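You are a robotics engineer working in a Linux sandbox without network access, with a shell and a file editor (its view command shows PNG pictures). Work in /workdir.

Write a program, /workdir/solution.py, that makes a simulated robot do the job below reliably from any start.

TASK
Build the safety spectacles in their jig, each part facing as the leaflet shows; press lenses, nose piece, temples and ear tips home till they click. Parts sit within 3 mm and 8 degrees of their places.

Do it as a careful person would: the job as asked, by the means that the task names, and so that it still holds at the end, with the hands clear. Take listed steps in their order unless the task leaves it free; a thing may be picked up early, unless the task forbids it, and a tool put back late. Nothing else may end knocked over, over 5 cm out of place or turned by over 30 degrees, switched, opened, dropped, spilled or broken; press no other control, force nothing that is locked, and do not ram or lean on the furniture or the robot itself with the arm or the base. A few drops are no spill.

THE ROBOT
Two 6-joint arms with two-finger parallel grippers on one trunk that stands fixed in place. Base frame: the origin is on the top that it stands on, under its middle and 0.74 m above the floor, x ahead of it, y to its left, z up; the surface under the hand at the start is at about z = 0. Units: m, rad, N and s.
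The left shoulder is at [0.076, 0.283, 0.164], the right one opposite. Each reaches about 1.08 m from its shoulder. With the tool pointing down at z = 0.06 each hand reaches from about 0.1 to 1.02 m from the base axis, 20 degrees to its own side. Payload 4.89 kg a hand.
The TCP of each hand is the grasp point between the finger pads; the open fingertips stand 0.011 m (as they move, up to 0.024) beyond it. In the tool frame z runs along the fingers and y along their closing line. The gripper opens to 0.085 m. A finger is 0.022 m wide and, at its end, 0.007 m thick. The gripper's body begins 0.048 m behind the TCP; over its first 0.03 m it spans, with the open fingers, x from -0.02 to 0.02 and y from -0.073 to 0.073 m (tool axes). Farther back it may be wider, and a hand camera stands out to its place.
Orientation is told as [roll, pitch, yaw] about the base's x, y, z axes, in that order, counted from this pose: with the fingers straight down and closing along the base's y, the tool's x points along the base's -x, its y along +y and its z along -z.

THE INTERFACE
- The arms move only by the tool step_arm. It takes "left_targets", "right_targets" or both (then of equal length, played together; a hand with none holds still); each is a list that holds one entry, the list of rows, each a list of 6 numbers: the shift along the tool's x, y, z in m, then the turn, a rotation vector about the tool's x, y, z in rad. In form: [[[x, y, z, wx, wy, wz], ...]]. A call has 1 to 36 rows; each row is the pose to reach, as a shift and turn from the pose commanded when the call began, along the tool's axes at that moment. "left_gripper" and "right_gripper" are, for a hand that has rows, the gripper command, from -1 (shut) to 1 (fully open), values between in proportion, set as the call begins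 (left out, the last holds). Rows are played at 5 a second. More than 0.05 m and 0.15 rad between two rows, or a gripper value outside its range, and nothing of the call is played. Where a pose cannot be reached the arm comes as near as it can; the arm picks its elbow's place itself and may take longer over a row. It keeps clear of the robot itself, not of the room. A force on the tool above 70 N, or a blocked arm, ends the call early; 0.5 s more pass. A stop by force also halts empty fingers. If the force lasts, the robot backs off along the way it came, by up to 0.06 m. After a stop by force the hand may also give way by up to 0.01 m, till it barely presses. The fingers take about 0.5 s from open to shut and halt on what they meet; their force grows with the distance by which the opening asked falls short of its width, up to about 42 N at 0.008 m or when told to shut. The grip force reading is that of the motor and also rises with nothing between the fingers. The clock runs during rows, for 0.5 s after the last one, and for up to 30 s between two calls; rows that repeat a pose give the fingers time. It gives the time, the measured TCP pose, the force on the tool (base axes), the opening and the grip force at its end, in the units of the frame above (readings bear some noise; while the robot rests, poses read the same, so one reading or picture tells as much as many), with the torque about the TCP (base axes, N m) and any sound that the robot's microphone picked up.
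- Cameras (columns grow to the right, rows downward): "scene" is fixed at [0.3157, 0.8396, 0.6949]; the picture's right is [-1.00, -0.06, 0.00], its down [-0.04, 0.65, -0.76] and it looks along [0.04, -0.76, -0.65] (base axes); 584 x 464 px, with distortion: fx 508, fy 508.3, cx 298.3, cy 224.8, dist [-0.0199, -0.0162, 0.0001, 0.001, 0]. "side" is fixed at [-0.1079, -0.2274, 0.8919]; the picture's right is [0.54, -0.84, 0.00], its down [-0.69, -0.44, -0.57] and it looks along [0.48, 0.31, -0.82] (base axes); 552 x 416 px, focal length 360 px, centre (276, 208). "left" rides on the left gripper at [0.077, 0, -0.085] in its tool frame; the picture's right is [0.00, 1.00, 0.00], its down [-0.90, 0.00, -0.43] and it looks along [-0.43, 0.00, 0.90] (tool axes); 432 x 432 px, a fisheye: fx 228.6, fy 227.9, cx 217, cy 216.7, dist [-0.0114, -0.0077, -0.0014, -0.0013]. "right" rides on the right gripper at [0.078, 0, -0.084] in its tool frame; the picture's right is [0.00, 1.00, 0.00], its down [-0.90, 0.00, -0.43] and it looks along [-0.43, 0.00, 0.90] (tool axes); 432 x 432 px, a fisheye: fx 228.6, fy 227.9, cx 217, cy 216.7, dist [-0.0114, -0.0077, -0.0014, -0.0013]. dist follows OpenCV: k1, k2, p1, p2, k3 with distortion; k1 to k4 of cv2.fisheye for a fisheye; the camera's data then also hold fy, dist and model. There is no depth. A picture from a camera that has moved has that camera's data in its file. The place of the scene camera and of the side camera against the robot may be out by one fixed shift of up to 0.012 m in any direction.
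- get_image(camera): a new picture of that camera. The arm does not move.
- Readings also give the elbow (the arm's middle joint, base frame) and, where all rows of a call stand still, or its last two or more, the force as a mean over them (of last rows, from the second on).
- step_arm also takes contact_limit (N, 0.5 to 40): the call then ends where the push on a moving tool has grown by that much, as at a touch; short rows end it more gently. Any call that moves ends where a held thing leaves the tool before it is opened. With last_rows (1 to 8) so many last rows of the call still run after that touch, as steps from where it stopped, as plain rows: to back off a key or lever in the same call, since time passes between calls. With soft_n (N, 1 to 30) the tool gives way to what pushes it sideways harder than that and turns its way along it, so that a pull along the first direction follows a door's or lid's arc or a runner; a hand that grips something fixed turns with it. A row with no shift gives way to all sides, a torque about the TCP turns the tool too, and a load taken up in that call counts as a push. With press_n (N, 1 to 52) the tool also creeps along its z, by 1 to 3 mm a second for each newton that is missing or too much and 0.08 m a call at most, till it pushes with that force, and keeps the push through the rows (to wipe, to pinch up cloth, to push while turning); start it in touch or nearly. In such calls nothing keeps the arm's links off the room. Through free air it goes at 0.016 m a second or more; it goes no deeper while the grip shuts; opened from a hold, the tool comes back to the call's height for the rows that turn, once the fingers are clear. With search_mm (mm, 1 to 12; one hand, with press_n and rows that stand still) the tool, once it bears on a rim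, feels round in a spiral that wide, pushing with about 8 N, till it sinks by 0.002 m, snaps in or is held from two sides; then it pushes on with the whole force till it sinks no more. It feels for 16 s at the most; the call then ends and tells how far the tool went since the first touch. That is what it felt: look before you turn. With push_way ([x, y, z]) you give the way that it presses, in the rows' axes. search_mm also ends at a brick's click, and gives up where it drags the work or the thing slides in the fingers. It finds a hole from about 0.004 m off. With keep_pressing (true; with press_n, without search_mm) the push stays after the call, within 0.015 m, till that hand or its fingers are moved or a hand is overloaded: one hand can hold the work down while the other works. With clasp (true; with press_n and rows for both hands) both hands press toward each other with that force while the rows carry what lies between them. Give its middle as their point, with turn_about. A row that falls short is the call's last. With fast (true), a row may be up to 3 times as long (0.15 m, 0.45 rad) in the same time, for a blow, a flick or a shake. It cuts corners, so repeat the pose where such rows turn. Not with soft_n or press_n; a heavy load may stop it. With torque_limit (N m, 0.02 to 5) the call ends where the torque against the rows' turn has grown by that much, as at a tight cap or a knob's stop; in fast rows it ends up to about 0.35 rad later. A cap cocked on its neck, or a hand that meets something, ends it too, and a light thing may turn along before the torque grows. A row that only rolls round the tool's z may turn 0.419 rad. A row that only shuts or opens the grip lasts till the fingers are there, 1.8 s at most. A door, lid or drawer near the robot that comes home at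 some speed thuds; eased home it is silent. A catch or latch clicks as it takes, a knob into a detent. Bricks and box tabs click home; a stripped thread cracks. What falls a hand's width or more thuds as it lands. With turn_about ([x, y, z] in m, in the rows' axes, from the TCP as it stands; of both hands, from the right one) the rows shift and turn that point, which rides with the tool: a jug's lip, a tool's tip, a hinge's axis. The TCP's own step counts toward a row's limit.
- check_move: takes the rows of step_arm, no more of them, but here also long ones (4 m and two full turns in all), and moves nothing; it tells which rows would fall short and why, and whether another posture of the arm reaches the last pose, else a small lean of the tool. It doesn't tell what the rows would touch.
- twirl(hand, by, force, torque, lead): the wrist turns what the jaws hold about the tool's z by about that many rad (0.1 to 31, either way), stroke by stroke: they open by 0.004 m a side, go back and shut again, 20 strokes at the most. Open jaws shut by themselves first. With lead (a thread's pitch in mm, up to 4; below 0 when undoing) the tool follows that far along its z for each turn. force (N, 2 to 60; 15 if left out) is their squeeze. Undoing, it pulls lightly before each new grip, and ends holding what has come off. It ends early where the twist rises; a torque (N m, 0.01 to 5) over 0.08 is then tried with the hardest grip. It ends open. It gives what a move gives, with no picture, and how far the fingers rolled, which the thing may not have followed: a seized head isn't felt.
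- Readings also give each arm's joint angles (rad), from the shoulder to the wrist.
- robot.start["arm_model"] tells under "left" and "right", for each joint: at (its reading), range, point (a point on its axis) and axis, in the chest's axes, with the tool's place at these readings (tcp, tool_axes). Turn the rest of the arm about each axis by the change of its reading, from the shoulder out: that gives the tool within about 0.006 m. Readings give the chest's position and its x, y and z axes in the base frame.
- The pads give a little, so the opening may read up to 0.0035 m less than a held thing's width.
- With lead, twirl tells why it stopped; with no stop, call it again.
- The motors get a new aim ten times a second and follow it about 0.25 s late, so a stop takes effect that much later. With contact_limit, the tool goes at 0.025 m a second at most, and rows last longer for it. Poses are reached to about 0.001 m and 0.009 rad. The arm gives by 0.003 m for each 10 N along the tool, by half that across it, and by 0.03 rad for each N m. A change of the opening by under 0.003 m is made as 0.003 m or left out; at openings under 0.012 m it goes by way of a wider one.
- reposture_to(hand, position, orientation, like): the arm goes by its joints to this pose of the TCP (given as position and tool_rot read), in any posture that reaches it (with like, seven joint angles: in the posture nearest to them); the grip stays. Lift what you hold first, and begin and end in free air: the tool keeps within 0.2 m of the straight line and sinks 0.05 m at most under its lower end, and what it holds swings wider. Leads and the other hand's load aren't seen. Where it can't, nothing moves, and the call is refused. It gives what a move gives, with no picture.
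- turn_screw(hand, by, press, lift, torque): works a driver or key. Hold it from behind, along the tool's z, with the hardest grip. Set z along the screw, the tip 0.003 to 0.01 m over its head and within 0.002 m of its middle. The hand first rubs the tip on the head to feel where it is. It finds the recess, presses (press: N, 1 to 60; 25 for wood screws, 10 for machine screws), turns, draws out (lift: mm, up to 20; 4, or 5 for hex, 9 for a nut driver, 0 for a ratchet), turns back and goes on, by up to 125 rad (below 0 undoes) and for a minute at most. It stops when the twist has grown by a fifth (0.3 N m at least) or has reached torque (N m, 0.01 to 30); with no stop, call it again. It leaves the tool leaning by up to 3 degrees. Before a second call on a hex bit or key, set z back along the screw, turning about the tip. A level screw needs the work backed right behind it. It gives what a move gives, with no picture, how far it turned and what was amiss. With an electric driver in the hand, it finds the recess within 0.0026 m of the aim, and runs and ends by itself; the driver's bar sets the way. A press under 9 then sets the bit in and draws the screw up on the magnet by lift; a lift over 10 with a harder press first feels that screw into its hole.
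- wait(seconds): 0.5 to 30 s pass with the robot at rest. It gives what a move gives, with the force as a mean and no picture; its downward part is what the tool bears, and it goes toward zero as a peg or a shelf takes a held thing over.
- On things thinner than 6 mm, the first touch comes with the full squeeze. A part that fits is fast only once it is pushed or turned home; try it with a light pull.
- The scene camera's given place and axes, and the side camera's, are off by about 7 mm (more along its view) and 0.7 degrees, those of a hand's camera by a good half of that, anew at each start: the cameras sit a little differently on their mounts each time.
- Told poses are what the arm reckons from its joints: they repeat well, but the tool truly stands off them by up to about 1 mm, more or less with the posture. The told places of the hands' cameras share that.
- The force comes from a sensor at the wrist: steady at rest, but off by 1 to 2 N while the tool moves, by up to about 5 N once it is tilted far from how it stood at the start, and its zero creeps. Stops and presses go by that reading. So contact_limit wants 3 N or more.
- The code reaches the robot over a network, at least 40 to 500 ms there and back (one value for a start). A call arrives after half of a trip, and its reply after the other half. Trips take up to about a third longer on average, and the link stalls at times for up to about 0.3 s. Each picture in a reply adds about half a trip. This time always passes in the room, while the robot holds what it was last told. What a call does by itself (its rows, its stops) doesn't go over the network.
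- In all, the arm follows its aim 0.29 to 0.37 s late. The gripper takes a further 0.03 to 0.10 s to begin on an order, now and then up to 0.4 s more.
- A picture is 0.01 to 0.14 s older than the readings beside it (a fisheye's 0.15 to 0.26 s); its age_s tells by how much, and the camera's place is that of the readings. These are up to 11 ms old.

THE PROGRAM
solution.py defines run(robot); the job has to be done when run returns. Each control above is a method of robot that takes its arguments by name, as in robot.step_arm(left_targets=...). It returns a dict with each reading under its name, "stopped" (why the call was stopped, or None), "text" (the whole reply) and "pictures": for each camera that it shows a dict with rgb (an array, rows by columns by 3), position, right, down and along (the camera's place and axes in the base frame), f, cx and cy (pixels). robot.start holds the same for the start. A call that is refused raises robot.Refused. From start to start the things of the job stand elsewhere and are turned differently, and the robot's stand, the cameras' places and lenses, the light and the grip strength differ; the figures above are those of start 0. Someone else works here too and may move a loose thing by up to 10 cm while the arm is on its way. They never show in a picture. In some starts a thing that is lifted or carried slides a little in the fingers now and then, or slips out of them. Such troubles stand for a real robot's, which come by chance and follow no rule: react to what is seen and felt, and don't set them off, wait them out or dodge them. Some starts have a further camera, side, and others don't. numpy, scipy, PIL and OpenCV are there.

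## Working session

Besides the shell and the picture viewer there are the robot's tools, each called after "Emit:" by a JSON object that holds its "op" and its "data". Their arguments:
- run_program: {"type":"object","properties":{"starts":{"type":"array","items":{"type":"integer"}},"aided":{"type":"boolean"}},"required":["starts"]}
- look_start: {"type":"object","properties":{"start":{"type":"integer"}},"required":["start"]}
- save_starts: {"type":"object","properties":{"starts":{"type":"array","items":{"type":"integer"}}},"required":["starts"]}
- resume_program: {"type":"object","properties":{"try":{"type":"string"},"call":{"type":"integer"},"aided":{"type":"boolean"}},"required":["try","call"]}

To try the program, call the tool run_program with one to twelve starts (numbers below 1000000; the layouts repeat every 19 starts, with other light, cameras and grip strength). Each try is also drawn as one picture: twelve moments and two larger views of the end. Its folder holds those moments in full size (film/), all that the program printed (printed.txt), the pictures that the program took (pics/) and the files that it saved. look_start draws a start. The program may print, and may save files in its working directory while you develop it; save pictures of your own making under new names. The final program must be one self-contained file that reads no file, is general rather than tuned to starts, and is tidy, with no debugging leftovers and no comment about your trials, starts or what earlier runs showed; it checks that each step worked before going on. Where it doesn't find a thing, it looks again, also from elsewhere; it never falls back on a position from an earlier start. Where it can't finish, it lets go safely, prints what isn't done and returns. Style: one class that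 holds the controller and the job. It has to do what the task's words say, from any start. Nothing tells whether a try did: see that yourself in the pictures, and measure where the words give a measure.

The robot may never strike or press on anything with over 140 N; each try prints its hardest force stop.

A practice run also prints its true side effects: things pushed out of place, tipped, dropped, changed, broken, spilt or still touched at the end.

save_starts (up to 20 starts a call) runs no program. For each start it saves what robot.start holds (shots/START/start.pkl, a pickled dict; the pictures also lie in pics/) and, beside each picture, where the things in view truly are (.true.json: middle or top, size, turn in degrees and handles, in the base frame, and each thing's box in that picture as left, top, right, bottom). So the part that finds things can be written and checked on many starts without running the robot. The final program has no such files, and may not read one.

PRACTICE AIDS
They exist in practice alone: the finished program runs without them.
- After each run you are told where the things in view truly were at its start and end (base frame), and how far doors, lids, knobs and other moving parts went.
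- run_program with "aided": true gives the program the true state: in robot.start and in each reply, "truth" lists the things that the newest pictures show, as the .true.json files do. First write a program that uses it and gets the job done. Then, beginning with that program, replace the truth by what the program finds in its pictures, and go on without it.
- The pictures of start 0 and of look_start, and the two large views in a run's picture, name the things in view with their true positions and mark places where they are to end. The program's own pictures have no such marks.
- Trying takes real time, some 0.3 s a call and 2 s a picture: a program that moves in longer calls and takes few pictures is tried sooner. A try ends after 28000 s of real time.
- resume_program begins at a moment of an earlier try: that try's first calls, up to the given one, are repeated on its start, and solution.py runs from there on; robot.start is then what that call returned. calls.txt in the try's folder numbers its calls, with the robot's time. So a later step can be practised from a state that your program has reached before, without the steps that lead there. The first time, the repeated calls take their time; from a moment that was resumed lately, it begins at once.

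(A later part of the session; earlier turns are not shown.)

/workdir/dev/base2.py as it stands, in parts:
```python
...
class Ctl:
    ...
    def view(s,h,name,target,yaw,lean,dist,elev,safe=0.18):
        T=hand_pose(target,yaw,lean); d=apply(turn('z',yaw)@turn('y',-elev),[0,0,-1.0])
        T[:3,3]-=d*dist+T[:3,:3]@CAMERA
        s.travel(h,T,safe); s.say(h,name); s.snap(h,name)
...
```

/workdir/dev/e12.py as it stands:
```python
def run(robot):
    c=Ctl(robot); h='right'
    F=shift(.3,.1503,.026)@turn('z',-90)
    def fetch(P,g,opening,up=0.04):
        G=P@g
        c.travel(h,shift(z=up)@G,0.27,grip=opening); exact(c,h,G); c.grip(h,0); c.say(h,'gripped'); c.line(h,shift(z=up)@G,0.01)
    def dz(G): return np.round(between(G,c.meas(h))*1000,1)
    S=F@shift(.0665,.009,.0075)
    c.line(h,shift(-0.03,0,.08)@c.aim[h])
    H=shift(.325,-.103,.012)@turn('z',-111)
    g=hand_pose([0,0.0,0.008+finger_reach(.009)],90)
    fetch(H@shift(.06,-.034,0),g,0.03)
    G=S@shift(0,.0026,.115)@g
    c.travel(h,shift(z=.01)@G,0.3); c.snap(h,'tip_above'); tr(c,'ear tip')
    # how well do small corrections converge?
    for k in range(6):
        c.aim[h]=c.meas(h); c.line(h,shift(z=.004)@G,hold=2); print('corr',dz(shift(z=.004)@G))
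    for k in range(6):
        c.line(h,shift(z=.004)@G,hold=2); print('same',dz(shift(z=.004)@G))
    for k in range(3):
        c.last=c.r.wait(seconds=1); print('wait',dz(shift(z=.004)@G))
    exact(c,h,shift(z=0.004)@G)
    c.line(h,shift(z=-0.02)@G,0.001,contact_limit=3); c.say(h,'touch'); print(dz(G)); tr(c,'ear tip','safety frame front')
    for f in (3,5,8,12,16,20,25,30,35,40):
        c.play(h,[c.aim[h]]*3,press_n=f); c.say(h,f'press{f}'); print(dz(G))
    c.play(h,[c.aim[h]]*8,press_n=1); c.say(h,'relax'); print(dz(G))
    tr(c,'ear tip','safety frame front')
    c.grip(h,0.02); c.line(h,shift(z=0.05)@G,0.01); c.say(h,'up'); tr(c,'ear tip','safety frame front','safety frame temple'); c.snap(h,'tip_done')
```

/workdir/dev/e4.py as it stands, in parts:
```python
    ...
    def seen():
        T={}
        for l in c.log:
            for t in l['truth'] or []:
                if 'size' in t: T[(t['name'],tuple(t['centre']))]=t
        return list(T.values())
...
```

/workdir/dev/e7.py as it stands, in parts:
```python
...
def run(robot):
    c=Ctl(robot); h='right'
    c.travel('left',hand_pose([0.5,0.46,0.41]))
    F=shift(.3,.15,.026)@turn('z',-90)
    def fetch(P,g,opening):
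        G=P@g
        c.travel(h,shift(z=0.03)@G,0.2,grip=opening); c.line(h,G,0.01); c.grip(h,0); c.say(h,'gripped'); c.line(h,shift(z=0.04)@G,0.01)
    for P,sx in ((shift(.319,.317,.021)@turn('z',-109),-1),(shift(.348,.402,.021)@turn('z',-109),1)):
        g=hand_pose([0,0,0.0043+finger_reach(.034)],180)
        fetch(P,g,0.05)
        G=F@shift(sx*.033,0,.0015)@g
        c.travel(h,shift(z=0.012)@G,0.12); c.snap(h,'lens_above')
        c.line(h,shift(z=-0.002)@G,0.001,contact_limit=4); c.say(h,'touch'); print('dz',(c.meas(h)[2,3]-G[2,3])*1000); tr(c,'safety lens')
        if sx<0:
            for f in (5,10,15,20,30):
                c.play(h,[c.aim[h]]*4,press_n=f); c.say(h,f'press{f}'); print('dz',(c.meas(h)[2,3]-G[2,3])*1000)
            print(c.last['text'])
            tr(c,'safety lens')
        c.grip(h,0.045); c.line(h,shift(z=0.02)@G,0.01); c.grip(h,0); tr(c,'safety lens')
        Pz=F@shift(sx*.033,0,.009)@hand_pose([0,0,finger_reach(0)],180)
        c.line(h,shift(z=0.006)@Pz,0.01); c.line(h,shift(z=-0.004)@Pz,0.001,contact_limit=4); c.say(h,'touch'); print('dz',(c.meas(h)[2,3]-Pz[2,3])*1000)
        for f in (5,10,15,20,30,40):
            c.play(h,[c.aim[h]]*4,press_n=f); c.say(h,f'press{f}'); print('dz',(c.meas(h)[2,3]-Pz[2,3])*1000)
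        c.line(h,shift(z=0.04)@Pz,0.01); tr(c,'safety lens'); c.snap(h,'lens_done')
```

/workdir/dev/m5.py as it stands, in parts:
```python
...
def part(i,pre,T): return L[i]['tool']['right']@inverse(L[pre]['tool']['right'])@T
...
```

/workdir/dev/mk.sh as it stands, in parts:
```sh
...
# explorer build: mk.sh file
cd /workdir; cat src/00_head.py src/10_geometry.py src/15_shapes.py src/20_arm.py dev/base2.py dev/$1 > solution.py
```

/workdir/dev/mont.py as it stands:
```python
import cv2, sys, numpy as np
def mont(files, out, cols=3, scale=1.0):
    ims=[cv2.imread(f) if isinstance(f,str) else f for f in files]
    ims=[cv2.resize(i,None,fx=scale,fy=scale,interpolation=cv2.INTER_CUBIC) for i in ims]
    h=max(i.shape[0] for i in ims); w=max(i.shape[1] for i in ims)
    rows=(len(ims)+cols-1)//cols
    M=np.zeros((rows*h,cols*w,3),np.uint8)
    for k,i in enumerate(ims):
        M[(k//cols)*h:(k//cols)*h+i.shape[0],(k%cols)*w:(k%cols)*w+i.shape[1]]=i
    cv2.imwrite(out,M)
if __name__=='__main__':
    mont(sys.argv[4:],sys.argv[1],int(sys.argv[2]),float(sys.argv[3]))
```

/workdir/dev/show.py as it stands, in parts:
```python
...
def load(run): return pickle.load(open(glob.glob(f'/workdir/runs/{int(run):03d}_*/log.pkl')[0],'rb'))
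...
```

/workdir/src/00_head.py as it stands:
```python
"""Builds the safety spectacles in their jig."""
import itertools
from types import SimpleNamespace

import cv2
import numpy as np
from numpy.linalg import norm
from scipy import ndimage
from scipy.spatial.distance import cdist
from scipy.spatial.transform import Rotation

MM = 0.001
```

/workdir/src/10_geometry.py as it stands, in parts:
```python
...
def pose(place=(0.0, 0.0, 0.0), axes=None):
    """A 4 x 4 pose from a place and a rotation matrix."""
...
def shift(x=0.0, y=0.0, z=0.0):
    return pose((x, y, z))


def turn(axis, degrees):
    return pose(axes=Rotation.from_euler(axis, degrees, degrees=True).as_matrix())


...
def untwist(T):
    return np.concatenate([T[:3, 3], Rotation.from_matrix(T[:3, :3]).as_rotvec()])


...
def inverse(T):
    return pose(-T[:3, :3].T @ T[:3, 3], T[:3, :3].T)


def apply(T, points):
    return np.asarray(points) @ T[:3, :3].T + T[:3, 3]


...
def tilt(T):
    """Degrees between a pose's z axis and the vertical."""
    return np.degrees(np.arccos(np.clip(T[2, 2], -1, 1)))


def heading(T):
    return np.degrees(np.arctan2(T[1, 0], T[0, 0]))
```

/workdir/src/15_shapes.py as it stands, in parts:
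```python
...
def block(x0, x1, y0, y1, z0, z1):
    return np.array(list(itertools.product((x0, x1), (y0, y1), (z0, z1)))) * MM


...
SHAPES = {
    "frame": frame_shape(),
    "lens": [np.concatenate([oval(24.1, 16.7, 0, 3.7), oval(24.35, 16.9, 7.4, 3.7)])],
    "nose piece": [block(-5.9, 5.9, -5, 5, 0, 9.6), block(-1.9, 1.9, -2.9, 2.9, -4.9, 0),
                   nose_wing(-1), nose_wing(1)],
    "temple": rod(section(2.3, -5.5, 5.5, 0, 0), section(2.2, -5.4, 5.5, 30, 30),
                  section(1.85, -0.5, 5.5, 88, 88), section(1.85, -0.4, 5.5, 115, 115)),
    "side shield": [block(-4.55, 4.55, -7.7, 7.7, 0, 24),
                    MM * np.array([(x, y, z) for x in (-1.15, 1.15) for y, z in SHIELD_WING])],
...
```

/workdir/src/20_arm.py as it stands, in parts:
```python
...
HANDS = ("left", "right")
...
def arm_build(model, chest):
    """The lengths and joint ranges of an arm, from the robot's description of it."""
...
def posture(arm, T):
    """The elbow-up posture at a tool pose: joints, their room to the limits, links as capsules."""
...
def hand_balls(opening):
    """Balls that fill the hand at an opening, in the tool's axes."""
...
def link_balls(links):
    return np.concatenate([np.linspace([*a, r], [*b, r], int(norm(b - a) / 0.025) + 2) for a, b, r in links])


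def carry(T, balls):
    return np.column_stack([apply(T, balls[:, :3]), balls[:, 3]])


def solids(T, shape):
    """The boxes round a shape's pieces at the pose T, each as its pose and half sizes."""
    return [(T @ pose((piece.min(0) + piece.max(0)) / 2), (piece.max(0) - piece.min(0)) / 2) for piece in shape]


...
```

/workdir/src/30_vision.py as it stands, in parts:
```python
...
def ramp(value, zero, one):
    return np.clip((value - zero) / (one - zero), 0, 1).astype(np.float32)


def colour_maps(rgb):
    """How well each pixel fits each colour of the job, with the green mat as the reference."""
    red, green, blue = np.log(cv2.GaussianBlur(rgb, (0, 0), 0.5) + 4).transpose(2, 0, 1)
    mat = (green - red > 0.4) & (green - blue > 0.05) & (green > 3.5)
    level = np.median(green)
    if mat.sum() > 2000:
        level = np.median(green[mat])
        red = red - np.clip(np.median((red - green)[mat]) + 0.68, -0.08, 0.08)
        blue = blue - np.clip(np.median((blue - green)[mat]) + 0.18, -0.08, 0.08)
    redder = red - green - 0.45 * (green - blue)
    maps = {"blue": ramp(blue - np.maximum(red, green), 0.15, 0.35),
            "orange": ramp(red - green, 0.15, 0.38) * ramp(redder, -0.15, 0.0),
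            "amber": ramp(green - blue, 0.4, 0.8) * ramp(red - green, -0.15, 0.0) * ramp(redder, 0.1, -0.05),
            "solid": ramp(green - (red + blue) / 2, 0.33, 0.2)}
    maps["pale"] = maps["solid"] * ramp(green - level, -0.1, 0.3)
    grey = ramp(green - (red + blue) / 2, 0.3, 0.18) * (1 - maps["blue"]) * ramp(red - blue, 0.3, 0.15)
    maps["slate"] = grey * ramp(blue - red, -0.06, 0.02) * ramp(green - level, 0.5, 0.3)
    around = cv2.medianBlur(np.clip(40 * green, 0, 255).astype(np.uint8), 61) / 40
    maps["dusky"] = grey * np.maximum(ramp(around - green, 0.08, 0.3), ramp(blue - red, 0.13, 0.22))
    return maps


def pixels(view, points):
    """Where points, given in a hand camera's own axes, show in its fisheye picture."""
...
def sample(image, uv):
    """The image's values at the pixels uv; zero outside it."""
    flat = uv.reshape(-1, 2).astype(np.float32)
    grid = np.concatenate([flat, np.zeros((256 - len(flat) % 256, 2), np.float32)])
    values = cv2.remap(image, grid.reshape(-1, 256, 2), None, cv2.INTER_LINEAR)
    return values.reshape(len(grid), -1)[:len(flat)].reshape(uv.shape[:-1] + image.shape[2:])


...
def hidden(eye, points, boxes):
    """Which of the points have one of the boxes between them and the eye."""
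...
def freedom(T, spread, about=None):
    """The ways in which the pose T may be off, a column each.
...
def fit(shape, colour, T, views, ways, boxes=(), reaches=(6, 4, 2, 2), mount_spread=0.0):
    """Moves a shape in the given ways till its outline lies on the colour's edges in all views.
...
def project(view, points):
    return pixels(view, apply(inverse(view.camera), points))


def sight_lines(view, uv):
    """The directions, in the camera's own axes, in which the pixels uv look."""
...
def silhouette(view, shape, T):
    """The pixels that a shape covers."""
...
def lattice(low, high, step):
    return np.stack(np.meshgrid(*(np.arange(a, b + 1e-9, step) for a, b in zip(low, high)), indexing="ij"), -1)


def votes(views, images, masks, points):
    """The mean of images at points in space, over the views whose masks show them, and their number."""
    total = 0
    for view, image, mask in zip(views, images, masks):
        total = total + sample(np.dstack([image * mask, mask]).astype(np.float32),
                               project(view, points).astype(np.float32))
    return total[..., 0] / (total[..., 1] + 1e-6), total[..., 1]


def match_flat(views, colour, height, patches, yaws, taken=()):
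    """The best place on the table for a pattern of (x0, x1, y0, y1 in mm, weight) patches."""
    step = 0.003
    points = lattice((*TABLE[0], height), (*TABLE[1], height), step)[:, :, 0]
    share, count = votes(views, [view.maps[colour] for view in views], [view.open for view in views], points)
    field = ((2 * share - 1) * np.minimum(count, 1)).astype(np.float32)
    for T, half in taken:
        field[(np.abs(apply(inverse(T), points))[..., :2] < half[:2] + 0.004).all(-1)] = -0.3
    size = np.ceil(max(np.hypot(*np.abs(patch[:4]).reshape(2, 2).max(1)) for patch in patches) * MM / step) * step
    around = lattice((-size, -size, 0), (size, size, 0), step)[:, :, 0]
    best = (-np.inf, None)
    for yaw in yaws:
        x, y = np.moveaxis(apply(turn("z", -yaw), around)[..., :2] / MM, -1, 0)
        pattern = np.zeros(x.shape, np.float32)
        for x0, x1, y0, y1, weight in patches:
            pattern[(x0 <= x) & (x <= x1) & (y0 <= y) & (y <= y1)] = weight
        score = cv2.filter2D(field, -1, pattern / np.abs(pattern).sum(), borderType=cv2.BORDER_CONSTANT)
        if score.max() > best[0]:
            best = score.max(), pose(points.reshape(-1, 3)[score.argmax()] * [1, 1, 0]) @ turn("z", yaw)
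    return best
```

View /workdir/v/a.png

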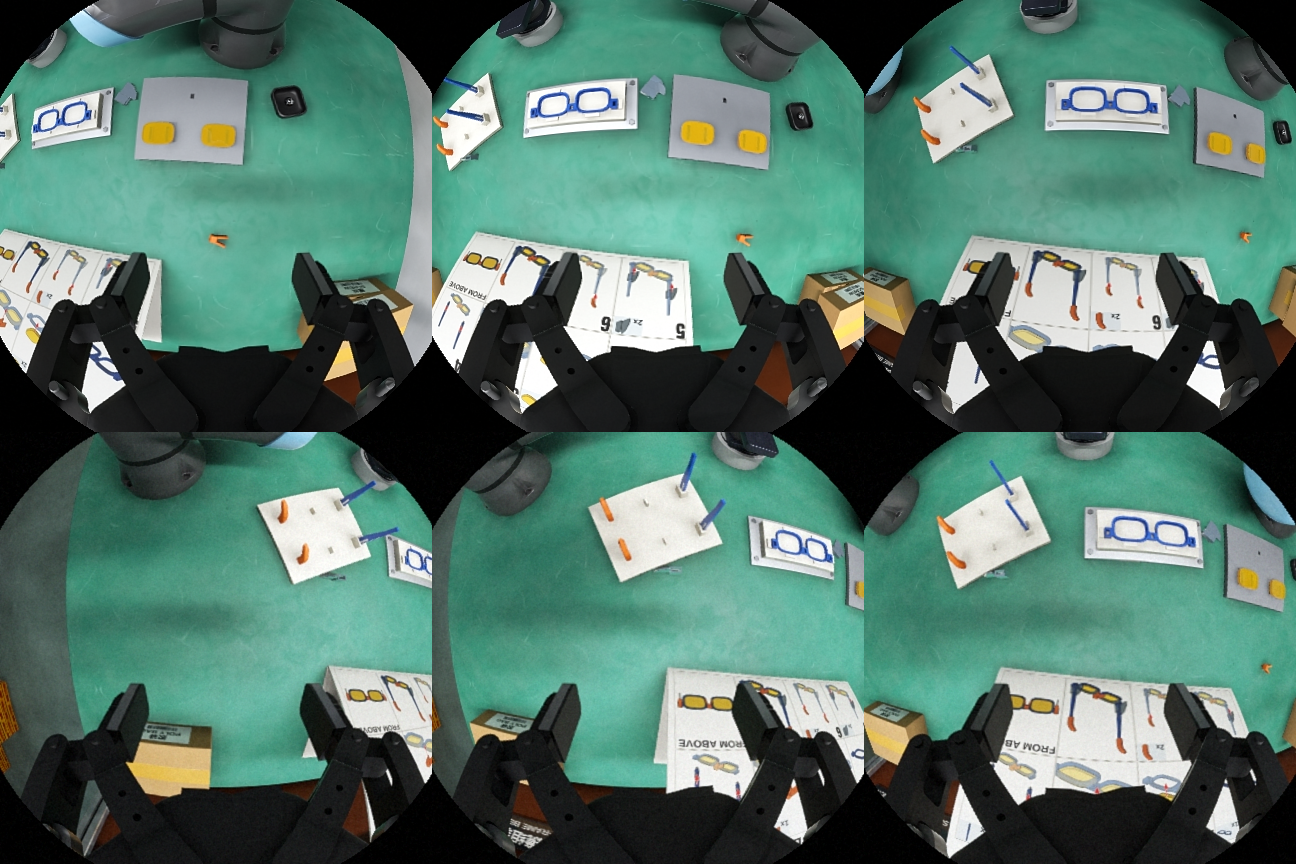

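```bash
cd /workdir; cat >> src/15_shapes.py <<'E'
SHAPES["leaflet"] = [block(-210, 210, 0, 40, 0, 298)]
TABLE = ((-0.02, -0.58), (0.66, 0.66))
E
cat >> src/30_vision.py <<'E'


def make_view(picture, balls):
    """A picture with its camera's data; balls fill the robot as it stood."""
    left, _, right = np.linalg.svd(np.array([picture[axis] for axis in ("right", "down", "along")], float).T)
    rgb = np.asarray(picture["rgb"], np.float32)
    return SimpleNamespace(
        rgb=rgb, maps=colour_maps(rgb), balls=balls, told=pose(picture["position"], left @ right),
        focal=np.array([picture["f"], picture["fy"]]), centre=np.array([picture["cx"], picture["cy"]]),
        dist=np.array(picture["dist"]))


def seat_view(view, mount):
    """Gives a view its true place and marks the pixels that the robot leaves open."""
    view.camera = view.told @ mount
    mask = np.zeros(view.rgb.shape[:2], np.uint8)
    cv2.circle(mask, tuple(np.rint(view.centre).astype(int)), int(1.02 * view.focal[0]), 1, -1)
    centres = apply(inverse(view.camera), view.balls[:, :3])
    distance, radius = norm(centres, axis=1), view.balls[:, 3]
    shown = (distance > radius + 0.02) & (centres[:, 2] > 0.2 * distance)
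    sizes = 1.1 * view.focal[0] * np.arcsin(radius[shown] / distance[shown]) + 1.5
    for (u, v), size in zip(16 * pixels(view, centres[shown]), 16 * sizes):
        cv2.circle(mask, (int(u), int(v)), int(size), 0, -1, shift=4)
    view.open = mask.astype(np.float32)
    return view


def find_frame(views):
    rims = [(-71, 71, -21, 21, 1), (-55, -11, -14, 14, -0.5), (11, 55, -14, 14, -0.5), (-7, 7, -21, 1, -0.5),
            (-72, -62, -21, 0, -0.5), (62, 72, -21, 0, -0.5)]
    score, T = match_flat(views, "blue", 0.03, [(-80, 80, -30, 30, -0.3)] + rims, range(-180, 180, 6))
    return score, T @ shift(z=0.026)


def find_leaflet(views):
    score, T = match_flat(views, "solid", 0.0, [(-240, 240, -18, 30, -1), (-210, 210, 0, 30, 1)],
                          range(-130, -49, 3))
    return score, T @ turn("x", -27)


def find_plate(views, taken):
    return match_flat(views, "solid", 0.011, [(-100, 100, -85, 85, -2), (-85, 85, -70, 70, 1)],
                      range(0, 180, 4), taken)
E
cat >> dev/lib.py <<'E'
import pickle,time,sys,re
ARM=eval(re.search(r'^ARM= (.*)$',open('/workdir/dev/base2.py').read(),re.M).group(1))
ARMS={h:arm_build(ARM[h],np.array([0,0,.164])) for h in HANDS}
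TRUNKB=link_balls([(np.array([0,0,0.]),np.array([0,0,.04]),.05),(np.array([-.07,0,.085]),np.array([.045,0,.085]),.033),(np.array([0,0,.1]),np.array([-.13,0,.7]),.022)])
def oldview(l):
    b=[TRUNKB]
    for h in HANDS:
        b+=[link_balls(posture(ARMS[h],l['tool'][h]).links),carry(l['tool'][h],hand_balls(l['read'][h+'_width']))]
    v=make_view(l['pic'],np.concatenate(b)); v.hand=l['cam']; v.name=l['name']; return v
def alltruth(L):
    T={}
    for l in L:
        for t in l['truth'] or []: T[(t['name'],tuple(t.get('centre',())))]=t
    return [T[k] for k in sorted(T)]
def overlay(v,extra=None):
    im=v.rgb[:,:,::-1].copy(); im[v.open<0.5]=im[v.open<0.5]*0.6+[100,0,100]; return np.clip(im,0,255).astype(np.uint8)
def P3(T): return np.round(T[:3,3]*1000,1).tolist(),round(heading(T),1),round(tilt(T),1)
E
cat > dev/t1.py <<'E'
from lib import *
ims=[]; M={}
for s in range(7):
    L=pickle.load(open(f'../runs/005_start{s}/log.pkl','rb')); tr=alltruth(L)
    V=[seat_view(oldview(l),np.eye(4)) for l in L if l['name'] in('survey','calib')]
    print(s,[(t['name'][-6:],t['centre'][:2],t['yaw']) for t in tr if t['name'] in('safety frame front','leaflet','lens rest','temple holder')])
    t0=time.time()
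    for h in HANDS:
        if (s,h)==(3,'right'): continue
        S=[v for v in V if v.hand==h and v.name=='survey']; sc,F=find_frame(S); 
        W=[v for v in V if v.hand==h]
        r=fit(SHAPES['frame'],'blue',F,S,freedom(F,(20,20,1,.3,.3,5)),reaches=(8,5,3))
        F=r.pose
        r=fit(SHAPES['frame'],'blue',F,W,freedom(F,(15,15,1,.3,.3,5)),reaches=(20,14,8,5,3,2,2),mount_spread=[.005,.005,.01,.01,.01,.01])
        print('  ',h,round(sc,2),P3(F),'->',P3(r.pose),round(r.support,2),np.round(untwist(r.mount)*1000,1))
        M[s,h]=r.mount
        for v in W: seat_view(v,r.mount)
    S=[v for v in V if v.name=='survey' and (s,v.hand) in M]
    sc,Lf=find_leaflet(S); print('   leaflet',round(sc,2),P3(Lf))
    taken=solids(r.pose@shift(z=-.026),SHAPES['jig'][:1])+[(Lf@turn('x',27)@shift(y=.2),np.array([.22,.2,1]))]
    for k in range(3):
        sc,T=find_plate(S,taken); print('   plate',round(sc,2),P3(T)); taken+=solids(T,SHAPES['holder'][:1])
    print('   t',round(time.time()-t0,1))
    if s==4: ims=[overlay(v) for v in (V[0],V[2],V[4],V[7],V[9],V[12])]
pickle.dump(M,open('mounts2.pkl','wb'))
mont(ims,'../v/a.png',3)
E
cd dev; python t1.py
```

```text
0 [('eaflet', [0.555, 0.065], -92.0), ('s rest', [0.305, 0.369], -109.0), (' front', [0.3, 0.15], -90.0), ('holder', [0.325, -0.103], -111.0)]
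   left 0.56 ([298.7, 151.0, 25.8], np.float64(-90.0), np.float64(0.1)) -> ([300.0, 149.0, 26.4], np.float64(-90.0), np.float64(0.2)) 0.88 [-2.9  0.3  0.3 -2.7  2.1  0.3]
   right 0.54 ([291.8, 146.7, 28.6], np.float64(-89.8), np.float64(0.2)) -> ([300.7, 148.8, 26.3], np.float64(-90.0), np.float64(0.1)) 0.87 [ 1.8  5.6  5.  -5.   1.7  4.1]
   leaflet 0.77 ([457.0, 65.0, 0.0], np.float64(-91.0), np.float64(27.0))
   plate 0.69 ([325.0, -106.0, 0.0], np.float64(68.0), np.float64(0.0))
   plate 0.68 ([307.0, 368.0, 0.0], np.float64(72.0), np.float64(0.0))
   plate 0.25 ([61.0, 428.0, 0.0], np.float64(112.0), np.float64(0.0))
   t 3.2
1 [('eaflet', [0.633, -0.019], -89.0), ('s rest', [0.389, 0.156], -98.0), (' front', [0.3, -0.05], -90.0), ('holder', [0.404, -0.255], -88.0)]
   left 0.45 ([295.6, -53.8, 34.8], np.float64(-90.0), np.float64(0.1)) -> ([299.4, -49.1, 26.0], np.float64(-90.0), np.float64(0.0)) 0.89 [ 0.5 -0.8 10.8 -6.7  7.1  0.1]
   right 0.53 ([296.8, -50.1, 32.4], np.float64(-90.1), np.float64(0.1)) -> ([298.4, -50.3, 26.5], np.float64(-90.0), np.float64(0.3)) 0.88 [-0.2 -1.   6.2 -5.   0.4 -1.5]
   leaflet 0.84 ([535.0, -22.0, 0.0], np.float64(-88.0), np.float64(27.0))
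   plate 0.67 ([403.0, -256.0, 0.0], np.float64(92.0), np.float64(0.0))
   plate 0.67 ([388.0, 155.0, 0.0], np.float64(80.0), np.float64(0.0))
   plate 0.26 ([658.0, 467.0, 0.0], np.float64(72.0), np.float64(0.0))
   t 2.7
2 [('eaflet', [0.563, 0.019], -87.0), ('s rest', [0.308, 0.276], -94.0), (' front', [0.25, 0.05], -90.0), ('holder', [0.279, -0.191], -87.0)]
   left 0.55 ([248.4, 47.9, 29.1], np.float64(-90.0), np.float64(0.1)) -> ([249.4, 49.1, 25.8], np.float64(-90.0), np.float64(0.1)) 0.89 [-1.2 -0.5  3.1 -1.9  6.6 -0.1]
   right 0.56 ([246.2, 45.3, 26.8], np.float64(-89.8), np.float64(0.1)) -> ([249.8, 48.6, 26.1], np.float64(-90.1), np.float64(0.2)) 0.88 [ 2.4  1.9  1.4 -0.8  0.1  7.1]
   leaflet 0.83 ([466.0, 17.0, 0.0], np.float64(-88.0), np.float64(27.0))
   plate 0.72 ([277.0, -193.0, 0.0], np.float64(92.0), np.float64(0.0))
   plate 0.7 ([307.0, 275.0, 0.0], np.float64(88.0), np.float64(0.0))
   plate 0.48 ([625.0, 569.0, 0.0], np.float64(88.0), np.float64(0.0))
   t 3.2
3 [('eaflet', [0.619, 0.064], -93.0), ('s rest', [0.208, 0.196], -74.0), (' front', [0.3, 0.0], -90.0), ('holder', [0.382, -0.218], -88.0)]
   left 0.45 ([294.4, -3.4, 31.7], np.float64(-90.1), np.float64(0.1)) -> ([299.5, -1.1, 25.9], np.float64(-90.1), np.float64(0.1)) 0.87 [ 0.4  3.5  7.9 -0.1  3.5  0.5]
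   leaflet 0.86 ([520.0, 68.0, 0.0], np.float64(-94.0), np.float64(27.0))
   plate 0.74 ([208.0, 194.0, 0.0], np.float64(104.0), np.float64(0.0))
   plate 0.68 ([379.0, -214.0, 0.0], np.float64(92.0), np.float64(0.0))
   plate 0.26 ([658.0, 521.0, 0.0], np.float64(72.0), np.float64(0.0))
   t 1.7
4 [('eaflet', [0.532, 0.065], -96.0), ('s rest', [0.226, 0.336], -94.0), (' front', [0.2, 0.1], -90.0), ('holder', [0.185, -0.156], -67.0)]
   left 0.47 ([200.0, 102.5, 19.1], np.float64(-90.2), np.float64(0.2)) -> ([198.9, 99.8, 25.2], np.float64(-90.1), np.float64(0.2)) 0.87 [-2.4 -0.3 -7.1 -1.5  0.5 -2.3]
   right 0.52 ([197.0, 102.7, 27.0], np.float64(-90.1), np.float64(0.3)) -> ([199.9, 98.5, 26.0], np.float64(-90.1), np.float64(0.3)) 0.85 [-4.5  1.9  1.  -3.1  1.  -1.6]
   leaflet 0.81 ([436.0, 83.0, 0.0], np.float64(-97.0), np.float64(27.0))
   plate 0.77 ([184.0, -157.0, 0.0], np.float64(112.0), np.float64(0.0))
   plate 0.71 ([226.0, 335.0, 0.0], np.float64(84.0), np.float64(0.0))
   plate 0.47 ([589.0, 599.0, 0.0], np.float64(4.0), np.float64(0.0))
   t 2.3
5 [('eaflet', [0.501, -0.025], -93.0), ('s rest', [0.193, 0.278], -106.0), (' front', [0.2, 0.05], -90.0), ('holder', [0.2, -0.229], -59.0)]
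   left 0.51 ([202.1, 50.8, 24.6], np.float64(-89.9), np.float64(0.2)) -> ([200.6, 49.5, 26.2], np.float64(-90.0), np.float64(0.2)) 0.88 [ 0.6 -1.5  0.6  2.1 -6.6 -0.7]
   right 0.55 ([203.2, 53.6, 25.3], np.float64(-89.6), np.float64(0.1)) -> ([201.0, 50.8, 26.8], np.float64(-90.0), np.float64(0.2)) 0.87 [-1.2 -1.  -2.8  4.2 -7.7  3. ]
   leaflet 0.84 ([403.0, -19.0, 0.0], np.float64(-94.0), np.float64(27.0))
   plate 0.75 ([202.0, -229.0, 0.0], np.float64(120.0), np.float64(0.0))
   plate 0.7 ([193.0, 278.0, 0.0], np.float64(72.0), np.float64(0.0))
   plate 0.54 ([577.0, 572.0, 0.0], np.float64(88.0), np.float64(0.0))
   t 2.3
6 [('eaflet', [0.595, 0.024], -87.0), ('s rest', [0.239, 0.258], -86.0), (' front', [0.3, 0.05], -90.0), ('holder', [0.359, -0.205], -57.0)]
   left 0.45 ([295.2, 47.2, 37.4], np.float64(-90.3), np.float64(0.1)) -> ([300.1, 50.6, 25.9], np.float64(-90.0), np.float64(0.3)) 0.88 [ 2.9  1.4 15.8  1.5 -0.3 -6.6]
   right 0.45 ([301.3, 47.4, 21.8], np.float64(-90.1), np.float64(0.2)) -> ([298.8, 51.2, 26.1], np.float64(-90.0), np.float64(0.1)) 0.88 [ 1.3 -3.6 -4.4 -8.   7.7 -3.4]
   leaflet 0.82 ([499.0, 20.0, 0.0], np.float64(-88.0), np.float64(27.0))
   plate 0.7 ([238.0, 260.0, 0.0], np.float64(96.0), np.float64(0.0))
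   plate 0.63 ([355.0, -205.0, 0.0], np.float64(124.0), np.float64(0.0))
   plate 0.28 ([658.0, 575.0, 0.0], np.float64(100.0), np.float64(0.0))
   t 3.0
```

View /workdir/v/a.png

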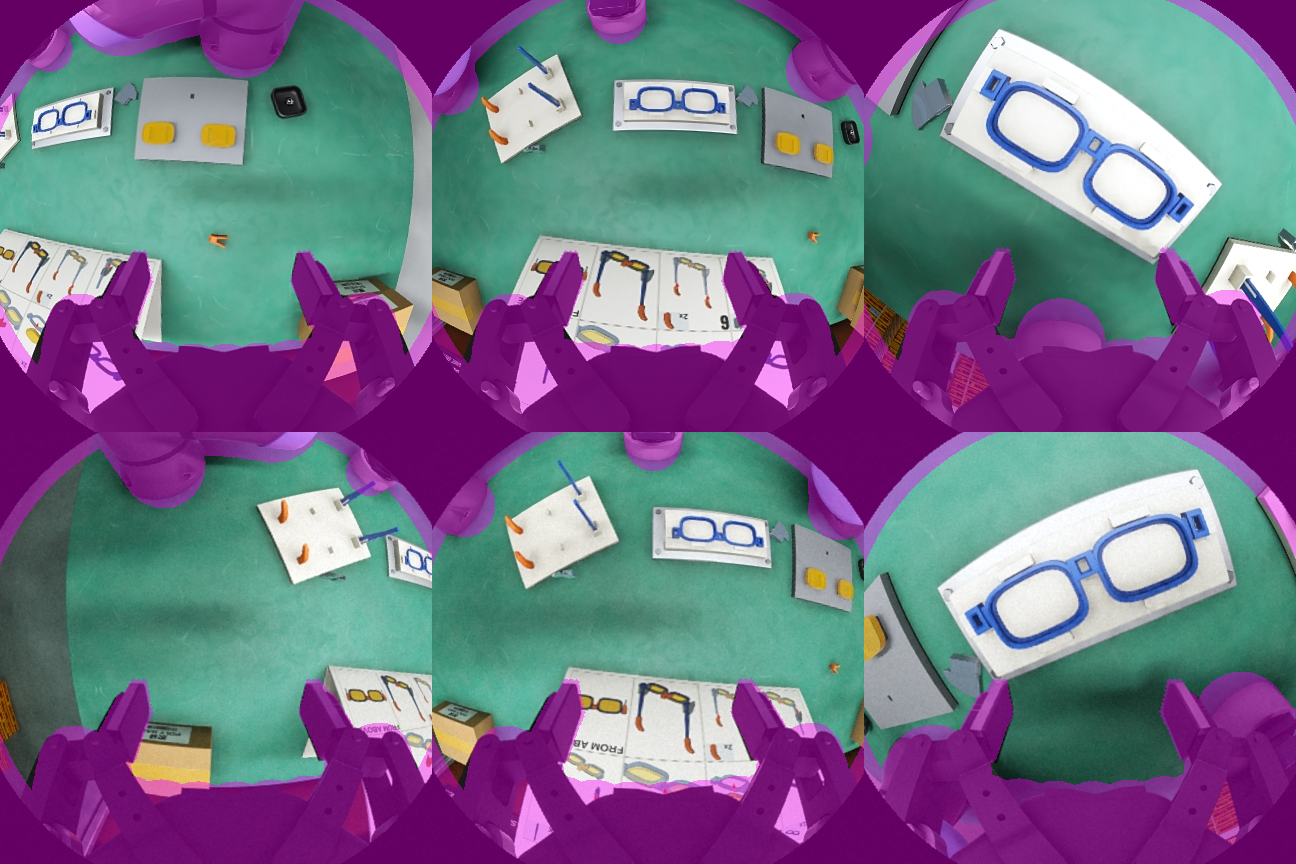

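```bash
cd /workdir; python - <<'E'
s=open('src/30_vision.py').read()
s=s.replace('''def votes(views, images, masks, points):
    """The mean of images at points in space, over the views whose masks show them, and their number."""
    total = 0
    for view, image, mask in zip(views, images, masks):
        total = total + sample(np.dstack([image * mask, mask]).astype(np.float32),
                               project(view, points).astype(np.float32))
    return total[..., 0] / (total[..., 1] + 1e-6), total[..., 1]
''','''def votes(views, colour, points, boxes=(), widen=1):
    """The mean fit of a colour at points in space, over the views that show them, and their number."""
    total = 0
    for view in views:
        image = cv2.dilate(view.maps[colour] * view.open, np.ones((widen, widen), np.uint8))
        vote = sample(np.dstack([image * view.open, view.open]), project(view, points))
        total = total + (vote * ~hidden(view.camera[:3, 3], points, boxes)[:, None] if boxes else vote)
    return total[..., 0] / (total[..., 1] + 1e-6), total[..., 1]
''')
s=s.replace("votes(views, [view.maps[colour] for view in views], [view.open for view in views], points)","votes(views, colour, points)")
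s=s.replace('''    maps["pale"] = maps["solid"] * ramp(green - level, -0.1, 0.3)
''','''    maps["pale"] = maps["solid"] * ramp(green - level, -0.1, 0.3)
    maps["striped"] = np.minimum(maps["blue"] + maps["orange"], 1)
''')
s=s.replace('ramp(blue - np.maximum(red, green), 0.15, 0.35)','ramp(blue - np.maximum(red, green), 0.12, 0.32)')
s+='''

def shade_view(view, grey_things):
    """Adds the colour of the smoked shields, which grey things behind them share in part."""
    behind = sum(silhouette(view, SHAPES[thing.kind][:1], thing.pose) for thing in grey_things)
    behind = cv2.dilate(np.zeros(view.open.shape, np.uint8) + behind, np.ones((3, 3), np.uint8)) > 0
    view.maps["smoke"] = np.where(behind, view.maps["dusky"], view.maps["slate"])


def within(points, boxes, margin):
    inside = np.zeros(len(points), bool)
    for T, half in boxes:
        inside |= (np.abs(apply(inverse(T), points)) < half + margin).all(1)
    return inside


def lumps(views, colour, low, high, step, boxes):
    """The groups of points in space that have a colour in the views and lie outside the boxes."""
    grid = lattice(low, high, step)
    points = grid.reshape(-1, 3)
    likely = np.flatnonzero(votes(views, colour, points, widen=2)[0] > 0.3)
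    likely = likely[~within(points[likely], boxes, 0.002)]
    if not len(likely):
        return []
    share, count = votes(views, colour, points[likely], boxes, widen=2)
    filled = np.zeros(len(points), bool)
    filled[likely] = share * count > np.maximum(0.7 * count, min(1.4, 0.7 * len(views)))
    labels = ndimage.label(filled.reshape(grid.shape[:3]), np.ones((3, 3, 3)))[0].ravel()
    sizes = np.bincount(labels, minlength=1)[1:]
    return [points[labels == label] for label in np.argsort(-sizes)[:12] + 1 if sizes[label - 1] * step ** 3 > 1.5e-7]


def patch(view, colour, lump, step, boxes):
    """The pixels of a colour that belong to a lump, and those near it in which it could be seen."""
    uv = np.rint(project(view, lump)).astype(int)
    uv = uv[((uv >= 0) & (uv < view.open.shape[::-1])).all(1)]
    near = np.zeros(view.open.shape, np.uint8)
    near[uv[:, 1], uv[:, 0]] = 1
    distance = norm(lump.mean(0) - view.camera[:3, 3])
    away = cv2.distanceTransform(1 - near, cv2.DIST_L2, 3) * distance / view.focal[0]
    shown = (away < 0.03) & (view.open > 0)
    lines = sight_lines(view, np.argwhere(shown)[:, ::-1]) @ view.camera[:3, :3].T
    stop = np.minimum(distance, (view.camera[2, 3] - np.percentile(lump[:, 2], 30)) / np.maximum(-lines[:, 2], 0.05))
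    shown[shown] = ~hidden(view.camera[:3, 3], view.camera[:3, 3] + lines * stop[:, None], boxes)
    return view.maps[colour] * (away < 1.6 * step) * shown, shown


def grazing_planes(view, area, shown):
    """Planes through the camera that touch a patch of pixels from all sides, as (normal, offset)."""
    uv = np.argwhere(area > 0.5)[:, ::-1]
    if len(uv) < 8:
        return np.zeros((0, 4))
    lines = sight_lines(view, uv) @ view.camera[:3, :3].T
    sight, *across = np.linalg.svd(lines.mean(0)[None])[2]
    sight = sight * np.sign(sight @ lines[0])
    angle = np.arange(20) * np.pi / 10
    sides = np.column_stack([np.cos(angle), np.sin(angle)]) @ across
    extent = lines @ sides.T / (lines @ sight)[:, None]
    normals = sides - (extent.max(0) + 0.3 / view.focal[0])[:, None] * sight
    u, v = uv[extent.argmax(0)].T
    normals = normals[cv2.erode(shown.astype(np.uint8), np.ones((5, 5), np.uint8))[v, u] > 0]
    return np.column_stack([normals, normals @ view.camera[:3, 3]])


def wedge_in(corners, planes, turns):
    """For each rotation, the place at which the corners touch the planes best, and the misfit."""
    normals = planes[:, :3]
    wanted = planes[:, 3] - np.concatenate([(normals @ some @ corners.T).max(2)
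                                            for some in np.array_split(turns, len(turns) // 500 + 1)])
    solve = np.linalg.pinv(normals).T
    places = wanted @ solve
    for _ in range(3):
        places += np.clip(wanted - places @ normals.T, -0.0015, 0.0015) @ solve
    return places, np.log1p(((wanted - places @ normals.T) / 0.0015) ** 2).mean(1)


def likely_poses(kind, planes):
    """Distinct poses in which a part fits between grazing planes: resting ones, then any."""
    corners = np.concatenate(SHAPES[kind])
    corners = corners[ConvexHull(corners).vertices]
    random = np.random.default_rng(0)
    resting = np.array([(turn("z", yaw) @ rest)[:3, :3] for rest in RESTS[kind] for yaw in range(0, 360, 5)])
    free = Rotation.random(3000, random_state=random).as_matrix()
    for spread in (0.1, 0.04):
        best = free[np.argsort(wedge_in(corners, planes, free)[1])[:150]]
        free = Rotation.from_rotvec(random.normal(0, spread, (1500, 3))).as_matrix() @ np.repeat(best, 10, 0)
    found = []
    for turns in (resting, free):
        places, misfit = wedge_in(corners, planes, turns)
        for _ in range(5):
            best = misfit.argmin()
            found.append(pose(places[best], turns[best]))
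            misfit[np.einsum("nij,ij->n", turns, turns[best]) > 2.75] = np.inf
    return found


def overlap(shape, T, views, patches):
    """The share that a shape's pixels and a lump's pixels have in common."""
    both = either = 1e-6
    for view, (area, shown) in zip(views, patches):
        covered = silhouette(view, shape, T) * shown
        scale = norm(T[:3, 3] - view.camera[:3, 3])
        both += scale * (covered * np.maximum(area, 0)).sum()
        either += scale * np.maximum(covered, area).sum()
    return both / either


def rest_angle(kind, T):
    """Degrees from the nearest of a part's resting poses, and that pose's index."""
    angles = np.degrees(np.arccos(np.clip([rest[2, :3] @ T[2, :3] for rest in RESTS[kind]], -1, 1)))
    return angles.min(), angles.argmin()


def centre(kind, T):
    corners = np.concatenate(SHAPES[kind])
    return apply(T, (corners.min(0) + corners.max(0)) / 2)


def recognise(kind, lump, step, views, boxes):
    """The pose of a part that explains a lump best, with a score from 0 to 1."""
    shape, colour = SHAPES[kind], COLOURS[kind]
    patches = [patch(view, colour, lump, step, boxes) for view in views]
    planes = np.concatenate([grazing_planes(view, *one) for view, one in zip(views, patches)])
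    if len(planes) < 16 or np.linalg.svd(planes[:, :3])[1][-1] < 0.3:
        return 0.0, None
    shown = [view for view, (area, _) in zip(views, patches) if area.sum() > 8]

    def merit(T):
        sunk = ramp(-apply(T, np.concatenate(shape))[:, 2].min(), 0.003, 0.01)
        return overlap(shape, T, views, patches) + 0.04 * ramp(rest_angle(kind, T)[0], 10, 4) - 0.3 * sunk

    results = []
    for T in sorted(likely_poses(kind, planes), key=merit)[-4:]:
        ways = freedom(T, (3, 3, 3, 6, 6, 6), pose(centre(kind, T)))
        found = fit(shape, colour, T, shown, ways, boxes, (4, 3, 2))
        results.append((0.6 * merit(found.pose) + 0.4 * found.support, found.pose))
    return max(results, key=lambda result: result[0])
'''
open('src/30_vision.py','w').write(s)
s=open('src/00_head.py').read()
s=s.replace("from scipy.spatial.distance","from scipy.spatial import ConvexHull\nfrom scipy.spatial.distance")
open('src/00_head.py','w').write(s)
s=open('src/15_shapes.py').read()
s+='''COLOURS = {"frame": "blue", "lens": "amber", "nose piece": "orange", "temple": "striped",
           "side shield": "smoke", "ear tip": "orange", "holder": "solid", "lens rest": "solid"}
# How each part can rest, the way in which it is built in coming first.
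ON_A_SIDE = [np.eye(4), turn("y", 90), turn("y", -90)]
RESTS = {"lens": [np.eye(4), turn("x", 180), turn("x", 90), turn("x", -90)],
         "nose piece": [turn("x", 15), turn("x", 180), turn("x", -90),
                        turn("y", 90) @ turn("z", -8), turn("y", -90) @ turn("z", 8)],
         "temple": ON_A_SIDE, "side shield": ON_A_SIDE, "ear tip": ON_A_SIDE}
'''
open('src/15_shapes.py','w').write(s)
E
cat > dev/t2.py <<'E'
from lib import *
M=pickle.load(open('mounts2.pkl','rb'))
NM={'safety lens':'lens','safety frame temple':'temple','safety frame front':'frame','temple holder':'holder'}
def thing(kind,T): return SimpleNamespace(kind=kind,pose=T)
ims=[]
for s in map(int,sys.argv[1:]):
    L=pickle.load(open(f'../runs/005_start{s}/log.pkl','rb')); tr=alltruth(L)
    V=[seat_view(oldview(l),M[s,l['cam']]) for l in L if (s,l['cam']) in M]
    fx={}
    for t in tr:
        k=NM.get(t['name'],t['name'])
        if k in('frame','holder','lens rest','leaflet'): fx[k]=shift(*t['centre'][:2])@turn('z',t['yaw'])
    fx['jig']=fx['frame']; fx['frame']=fx['frame']@shift(z=.026); fx['leaflet']=fx['leaflet']@shift(y=-.0965)@turn('x',-27)
    TH=[thing(k,T) for k,T in fx.items()]
    for v in V: shade_view(v,[t for t in TH if t.kind in('jig','lens rest')])
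    B=[b for t in TH for b in solids(t.pose,SHAPES[t.kind] if t.kind!='frame' else [block(-72,72,-21,21,0,8)])]
    S=[v for v in V if v.name=='survey']
    print('start',s)
    for kind,top in (('lens',.03),('nose piece',.03),('ear tip',.05),('temple',.1),('side shield',.04)):
        t0=time.time()
        ls=lumps(S,COLOURS[kind] if kind!='temple' else 'blue',(*TABLE[0],.003),(*TABLE[1],top),.004,B); t1=time.time()
        T=[t for t in tr if NM.get(t['name'],t['name'])==kind]
        out=[]
        for l in ls:
            if len(l)>2500: out.append((0,len(l),np.round(l.mean(0)*1000).tolist())); continue
            sc,P=recognise(kind,l,.004,S,B)
            if P is None: continue
            c=centre(kind,P); t=min(T,key=lambda t:norm(t['centre']-c)); e=c-t['centre']
            if norm(e)<.02: out.append((round(sc,2),len(l),'OK',np.round(e*1000).tolist(),round((heading(P)-t['yaw']+180)%360-180),round(tilt(P)-t['tilt'])))
            else: out.append((round(sc,2),len(l),np.round(c*1000).tolist()))
        print('  ',kind,round(t1-t0,1),round(time.time()-t1,1),str(sorted(out,key=lambda o:-o[0])[:4]).replace('np.float64','').replace('np.float32','').replace('.0,',',').replace('.0]',']'))
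E
cd dev; python t2.py 0 1 2 4 5 6
```

```text
start 0
   lens 0.3 0.4 [((0.89), 178, 'OK', [0, -1, 1], 1, 175), ((0.89), 156, 'OK', [0, -1, 1], -179, 174)]
   nose piece 0.2 0.6 [((0.74), 114, 'OK', [1, -1, 2], 0, -4), ((0.58), 60, [273, -151, 27]), ((0.57), 60, [336, -172, 27])]
   ear tip 0.6 0.8 [((0.88), 129, 'OK', [-0, -1, -1], 1, 1), ((0.88), 126, 'OK', [1, -2, -2], 5, 3), ((0.57), 24, [479, 16, 29]), ((0.29), 114, [219, 96, 3])]
   temple 1.2 1.4 [((0.6), 145, 'OK', [1, -3, 2], -33, 3), ((0.53), 63, 'OK', [2, -3, -2], 177, 4), ((0.45), 317, [316, 163, 31]), ((0.38), 126, [287, 172, 45])]
   side shield 0.7 1.8 [((0.69), 134, 'OK', [0, -1, -2], -1, 2), ((0.67), 182, 'OK', [0, -1, -2], 0, 0), ((0.48), 39, [473, -20, 34]), ((0.47), 1634, [593, -346, 62])]
start 1
   lens 0.2 1.2 [((0.78), 124, 'OK', [-1, 1, 0], 178, 16), ((0.77), 117, 'OK', [-0, 0, 1], -1, 167), ((0.39), 56, [612, 420, 21]), ((0.34), 5, 'OK', [10, -0, -3], 167, 100)]
   nose piece 0.2 0.5 [((0.83), 171, 'OK', [-1, -0, 1], 2, 2), ((0.58), 78, [368, -318, 28]), ((0.57), 75, [441, -316, 26])]
   ear tip 0.4 0.9 [((0.88), 182, 'OK', [-2, -1, 0], -1, 1), ((0.84), 147, 'OK', [-2, -0, 1], -4, 1), ((0.59), 37, [559, -75, 30]), ((0.4), 54, [662, 416, 33])]
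   temple 1.0 1.5 [((0.55), 137, 'OK', [1, -3, -8], -97, 5), ((0.48), 42, 'OK', [1, 0, -3], 175, 4), ((0.32), 350, [313, -50, 34]), ((0.3), 47, [289, -59, 63])]
   side shield 0.5 1.6 [((0.75), 349, 'OK', [-2, -0, -2], 1, 2), ((0.51), 34, [552, -105, 36]), ((0.42), 1492, [601, 461, 51]), ((0.34), 23, [441, -182, 5])]
start 2
   lens 0.3 1.6 [((0.88), 218, 'OK', [-1, -1, 0], 0, 176), ((0.85), 203, 'OK', [-1, 0, 0], -179, 176), ((0.52), 251, [648, 549, 25]), ((0.45), 4, [503, -48, 22])]
   nose piece 0.4 0.6 [((0.76), 116, 'OK', [1, -2, -0], -1, 2), ((0.63), 74, [248, -254, 28]), ((0.6), 61, [316, -249, 29])]
   ear tip 0.5 1.4 [((0.91), 179, 'OK', [-1, -1, -1], -4, 1), ((0.89), 157, 'OK', [-1, -2, -2], -2, 2), ((0.52), 24, [490, -40, 29]), ((0.33), 12, [597, 541, 36])]
   temple 1.0 1.2 [((0.65), 118, 'OK', [-1, -1, 1], -28, 0), ((0.61), 196, 'OK', [-0, -1, 1], 54, 3), ((0.38), 95, [236, 75, 45]), ((0.37), 297, [269, 53, 39])]
   side shield 0.4 1.8 [((0.67), 183, 'OK', [-1, -1, -2], 1, 2), ((0.64), 194, 'OK', [-1, -1, -2], -5, 1), ((0.54), 1837, [561, -429, 49]), ((0.41), 25, [217, -235, 24])]
start 4
   lens 0.3 0.9 [((0.94), 263, 'OK', [-1, -1, 0], 0, 176), ((0.93), 264, 'OK', [-1, -0, -1], 1, 4), ((0.52), 76, [510, 574, 21]), ((0.33), 3, [459, 11, 30])]
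   nose piece 0.2 0.5 [((0.61), 62, [178, -227, 26]), ((0.59), 55, [244, -198, 26]), ((0.43), 78, 'OK', [2, -0, -2], -52, 80)]
   ear tip 0.4 0.8 [((0.81), 131, 'OK', [-1, -2, -2], 4, 3), ((0.79), 122, 'OK', [-1, -1, -3], 2, 3), ((0.52), 12, [452, 20, 23]), ((0.41), 79, [420, 380, -4])]
   temple 0.9 1.0 [((0.6), 77, 'OK', [-2, -2, 7], -4, 0), ((0.55), 66, 'OK', [0, -0, -1], -160, 5), ((0.54), 226, [187, 101, 33]), ((0.29), 3, [234, 132, 88])]
   side shield 1.1 1.9 [((0.54), 161, [577, -140, 11]), ((0.48), 994, [505, 620, 46]), ((0.48), 565, 'OK', [3, -4, 15], -93, 1), ((0.47), 2125, [497, -377, 66])]
start 5
   lens 0.3 1.1 [((0.9), 174, 'OK', [-1, -0, 1], 2, 170), ((0.9), 167, 'OK', [0, 0, 1], 1, 10), ((0.63), 1794, [569, -425, 84]), ((0.57), 760, [591, 544, 29])]
   nose piece 0.3 0.6 [((0.74), 125, 'OK', [0, -1, 8], -179, 162), ((0.67), 84, [205, -298, 31]), ((0.65), 79, [266, -262, 27]), ((0.36), 41, [553, 569, 29])]
   ear tip 0.6 0.9 [((0.91), 210, 'OK', [1, 0, -0], 0, 1), ((0.91), 192, 'OK', [1, -0, -1], 3, 2), ((0.52), 17, [423, -73, 29]), ((0.36), 125, [316, 168, 2])]
   temple 0.9 1.6 [((0.6), 82, 'OK', [1, -0, 4], 4, 0), ((0.59), 60, 'OK', [1, 0, 3], 11, 1), ((0.45), 99, [191, 80, 46]), ((0.37), 6, [205, 87, 79])]
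   side shield 0.6 2.0 [((0.86), 436, 'OK', [1, 0, 1], 32, 2), ((0.69), 193, 'OK', [1, 0, -1], -1, 2), ((0.57), 1478, [514, -426, 49]), ((0.39), 1195, [235, 431, 18])]
start 6
   lens 0.2 1.0 [((0.93), 247, 'OK', [-1, 0, -0], 1, 3), ((0.92), 236, 'OK', [0, 1, -0], 1, 4), ((0.41), 5, [528, -40, 17]), ((0.35), 52, [609, 519, 18])]
   nose piece 0.2 0.5 [((0.63), 76, [422, -237, 24]), ((0.6), 73, [363, -275, 28]), ((0.56), 82, 'OK', [0, -2, 2], 86, 75)]
   ear tip 0.4 0.8 [((0.84), 167, 'OK', [-2, 1, -0], -2, 2), ((0.82), 153, 'OK', [-1, 2, -0], -13, 2), ((0.48), 22, [520, -31, 33]), ((0.32), 82, [449, 103, 16])]
   temple 0.9 1.9 [((0.59), 127, 'OK', [-1, 0, 0], -95, 4), ((0.52), 65, 'OK', [0, 3, -1], -150, 4), ((0.4), 12, [315, 5, 84]), ((0.34), 160, [313, 65, 42])]
   side shield 0.6 1.8 [((0.58), 30, [521, 46, 34]), ((0.54), 178, 'OK', [-1, 2, 2], 3, 3), ((0.52), 509, [601, 554, 25]), ((0.43), 54, [518, -56, 25])]
```

```bash
cd /workdir/dev; cat > t3.py <<'E'
exec(open('t2.py').read().split("    print('start',s)")[0]+'''
    for t in tr:
        if t['name']!='side shield': continue
        c=np.array(t['centre']); W=sorted(S,key=lambda v:norm(v.camera[:3,3]-c))[:3]+[v for v in V if v.name=='side shield' and norm(v.camera[:3,3]-c)<.16][:3]
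        for k in range(6):
            if k>=len(W): ims.append(np.zeros((110,220,3),np.uint8)); continue
            v=W[k]; u=project(v,c[None])[0]; r=int(.036/norm(v.camera[:3,3]-c)*228)
            a=cv2.getRectSubPix(v.rgb[:,:,::-1].copy(),(2*r,2*r),tuple(u)); b=cv2.getRectSubPix(v.maps['smoke']*255,(2*r,2*r),tuple(u))
            ims.append(np.hstack([cv2.resize(x,(110,110),interpolation=cv2.INTER_LINEAR) for x in (a,np.dstack([b]*3))]).astype(np.uint8))
mont(ims,'../v/a.png',6)
''')
E
python t3.py 0 1 2 4 5 6
```

```text
(no output)
```

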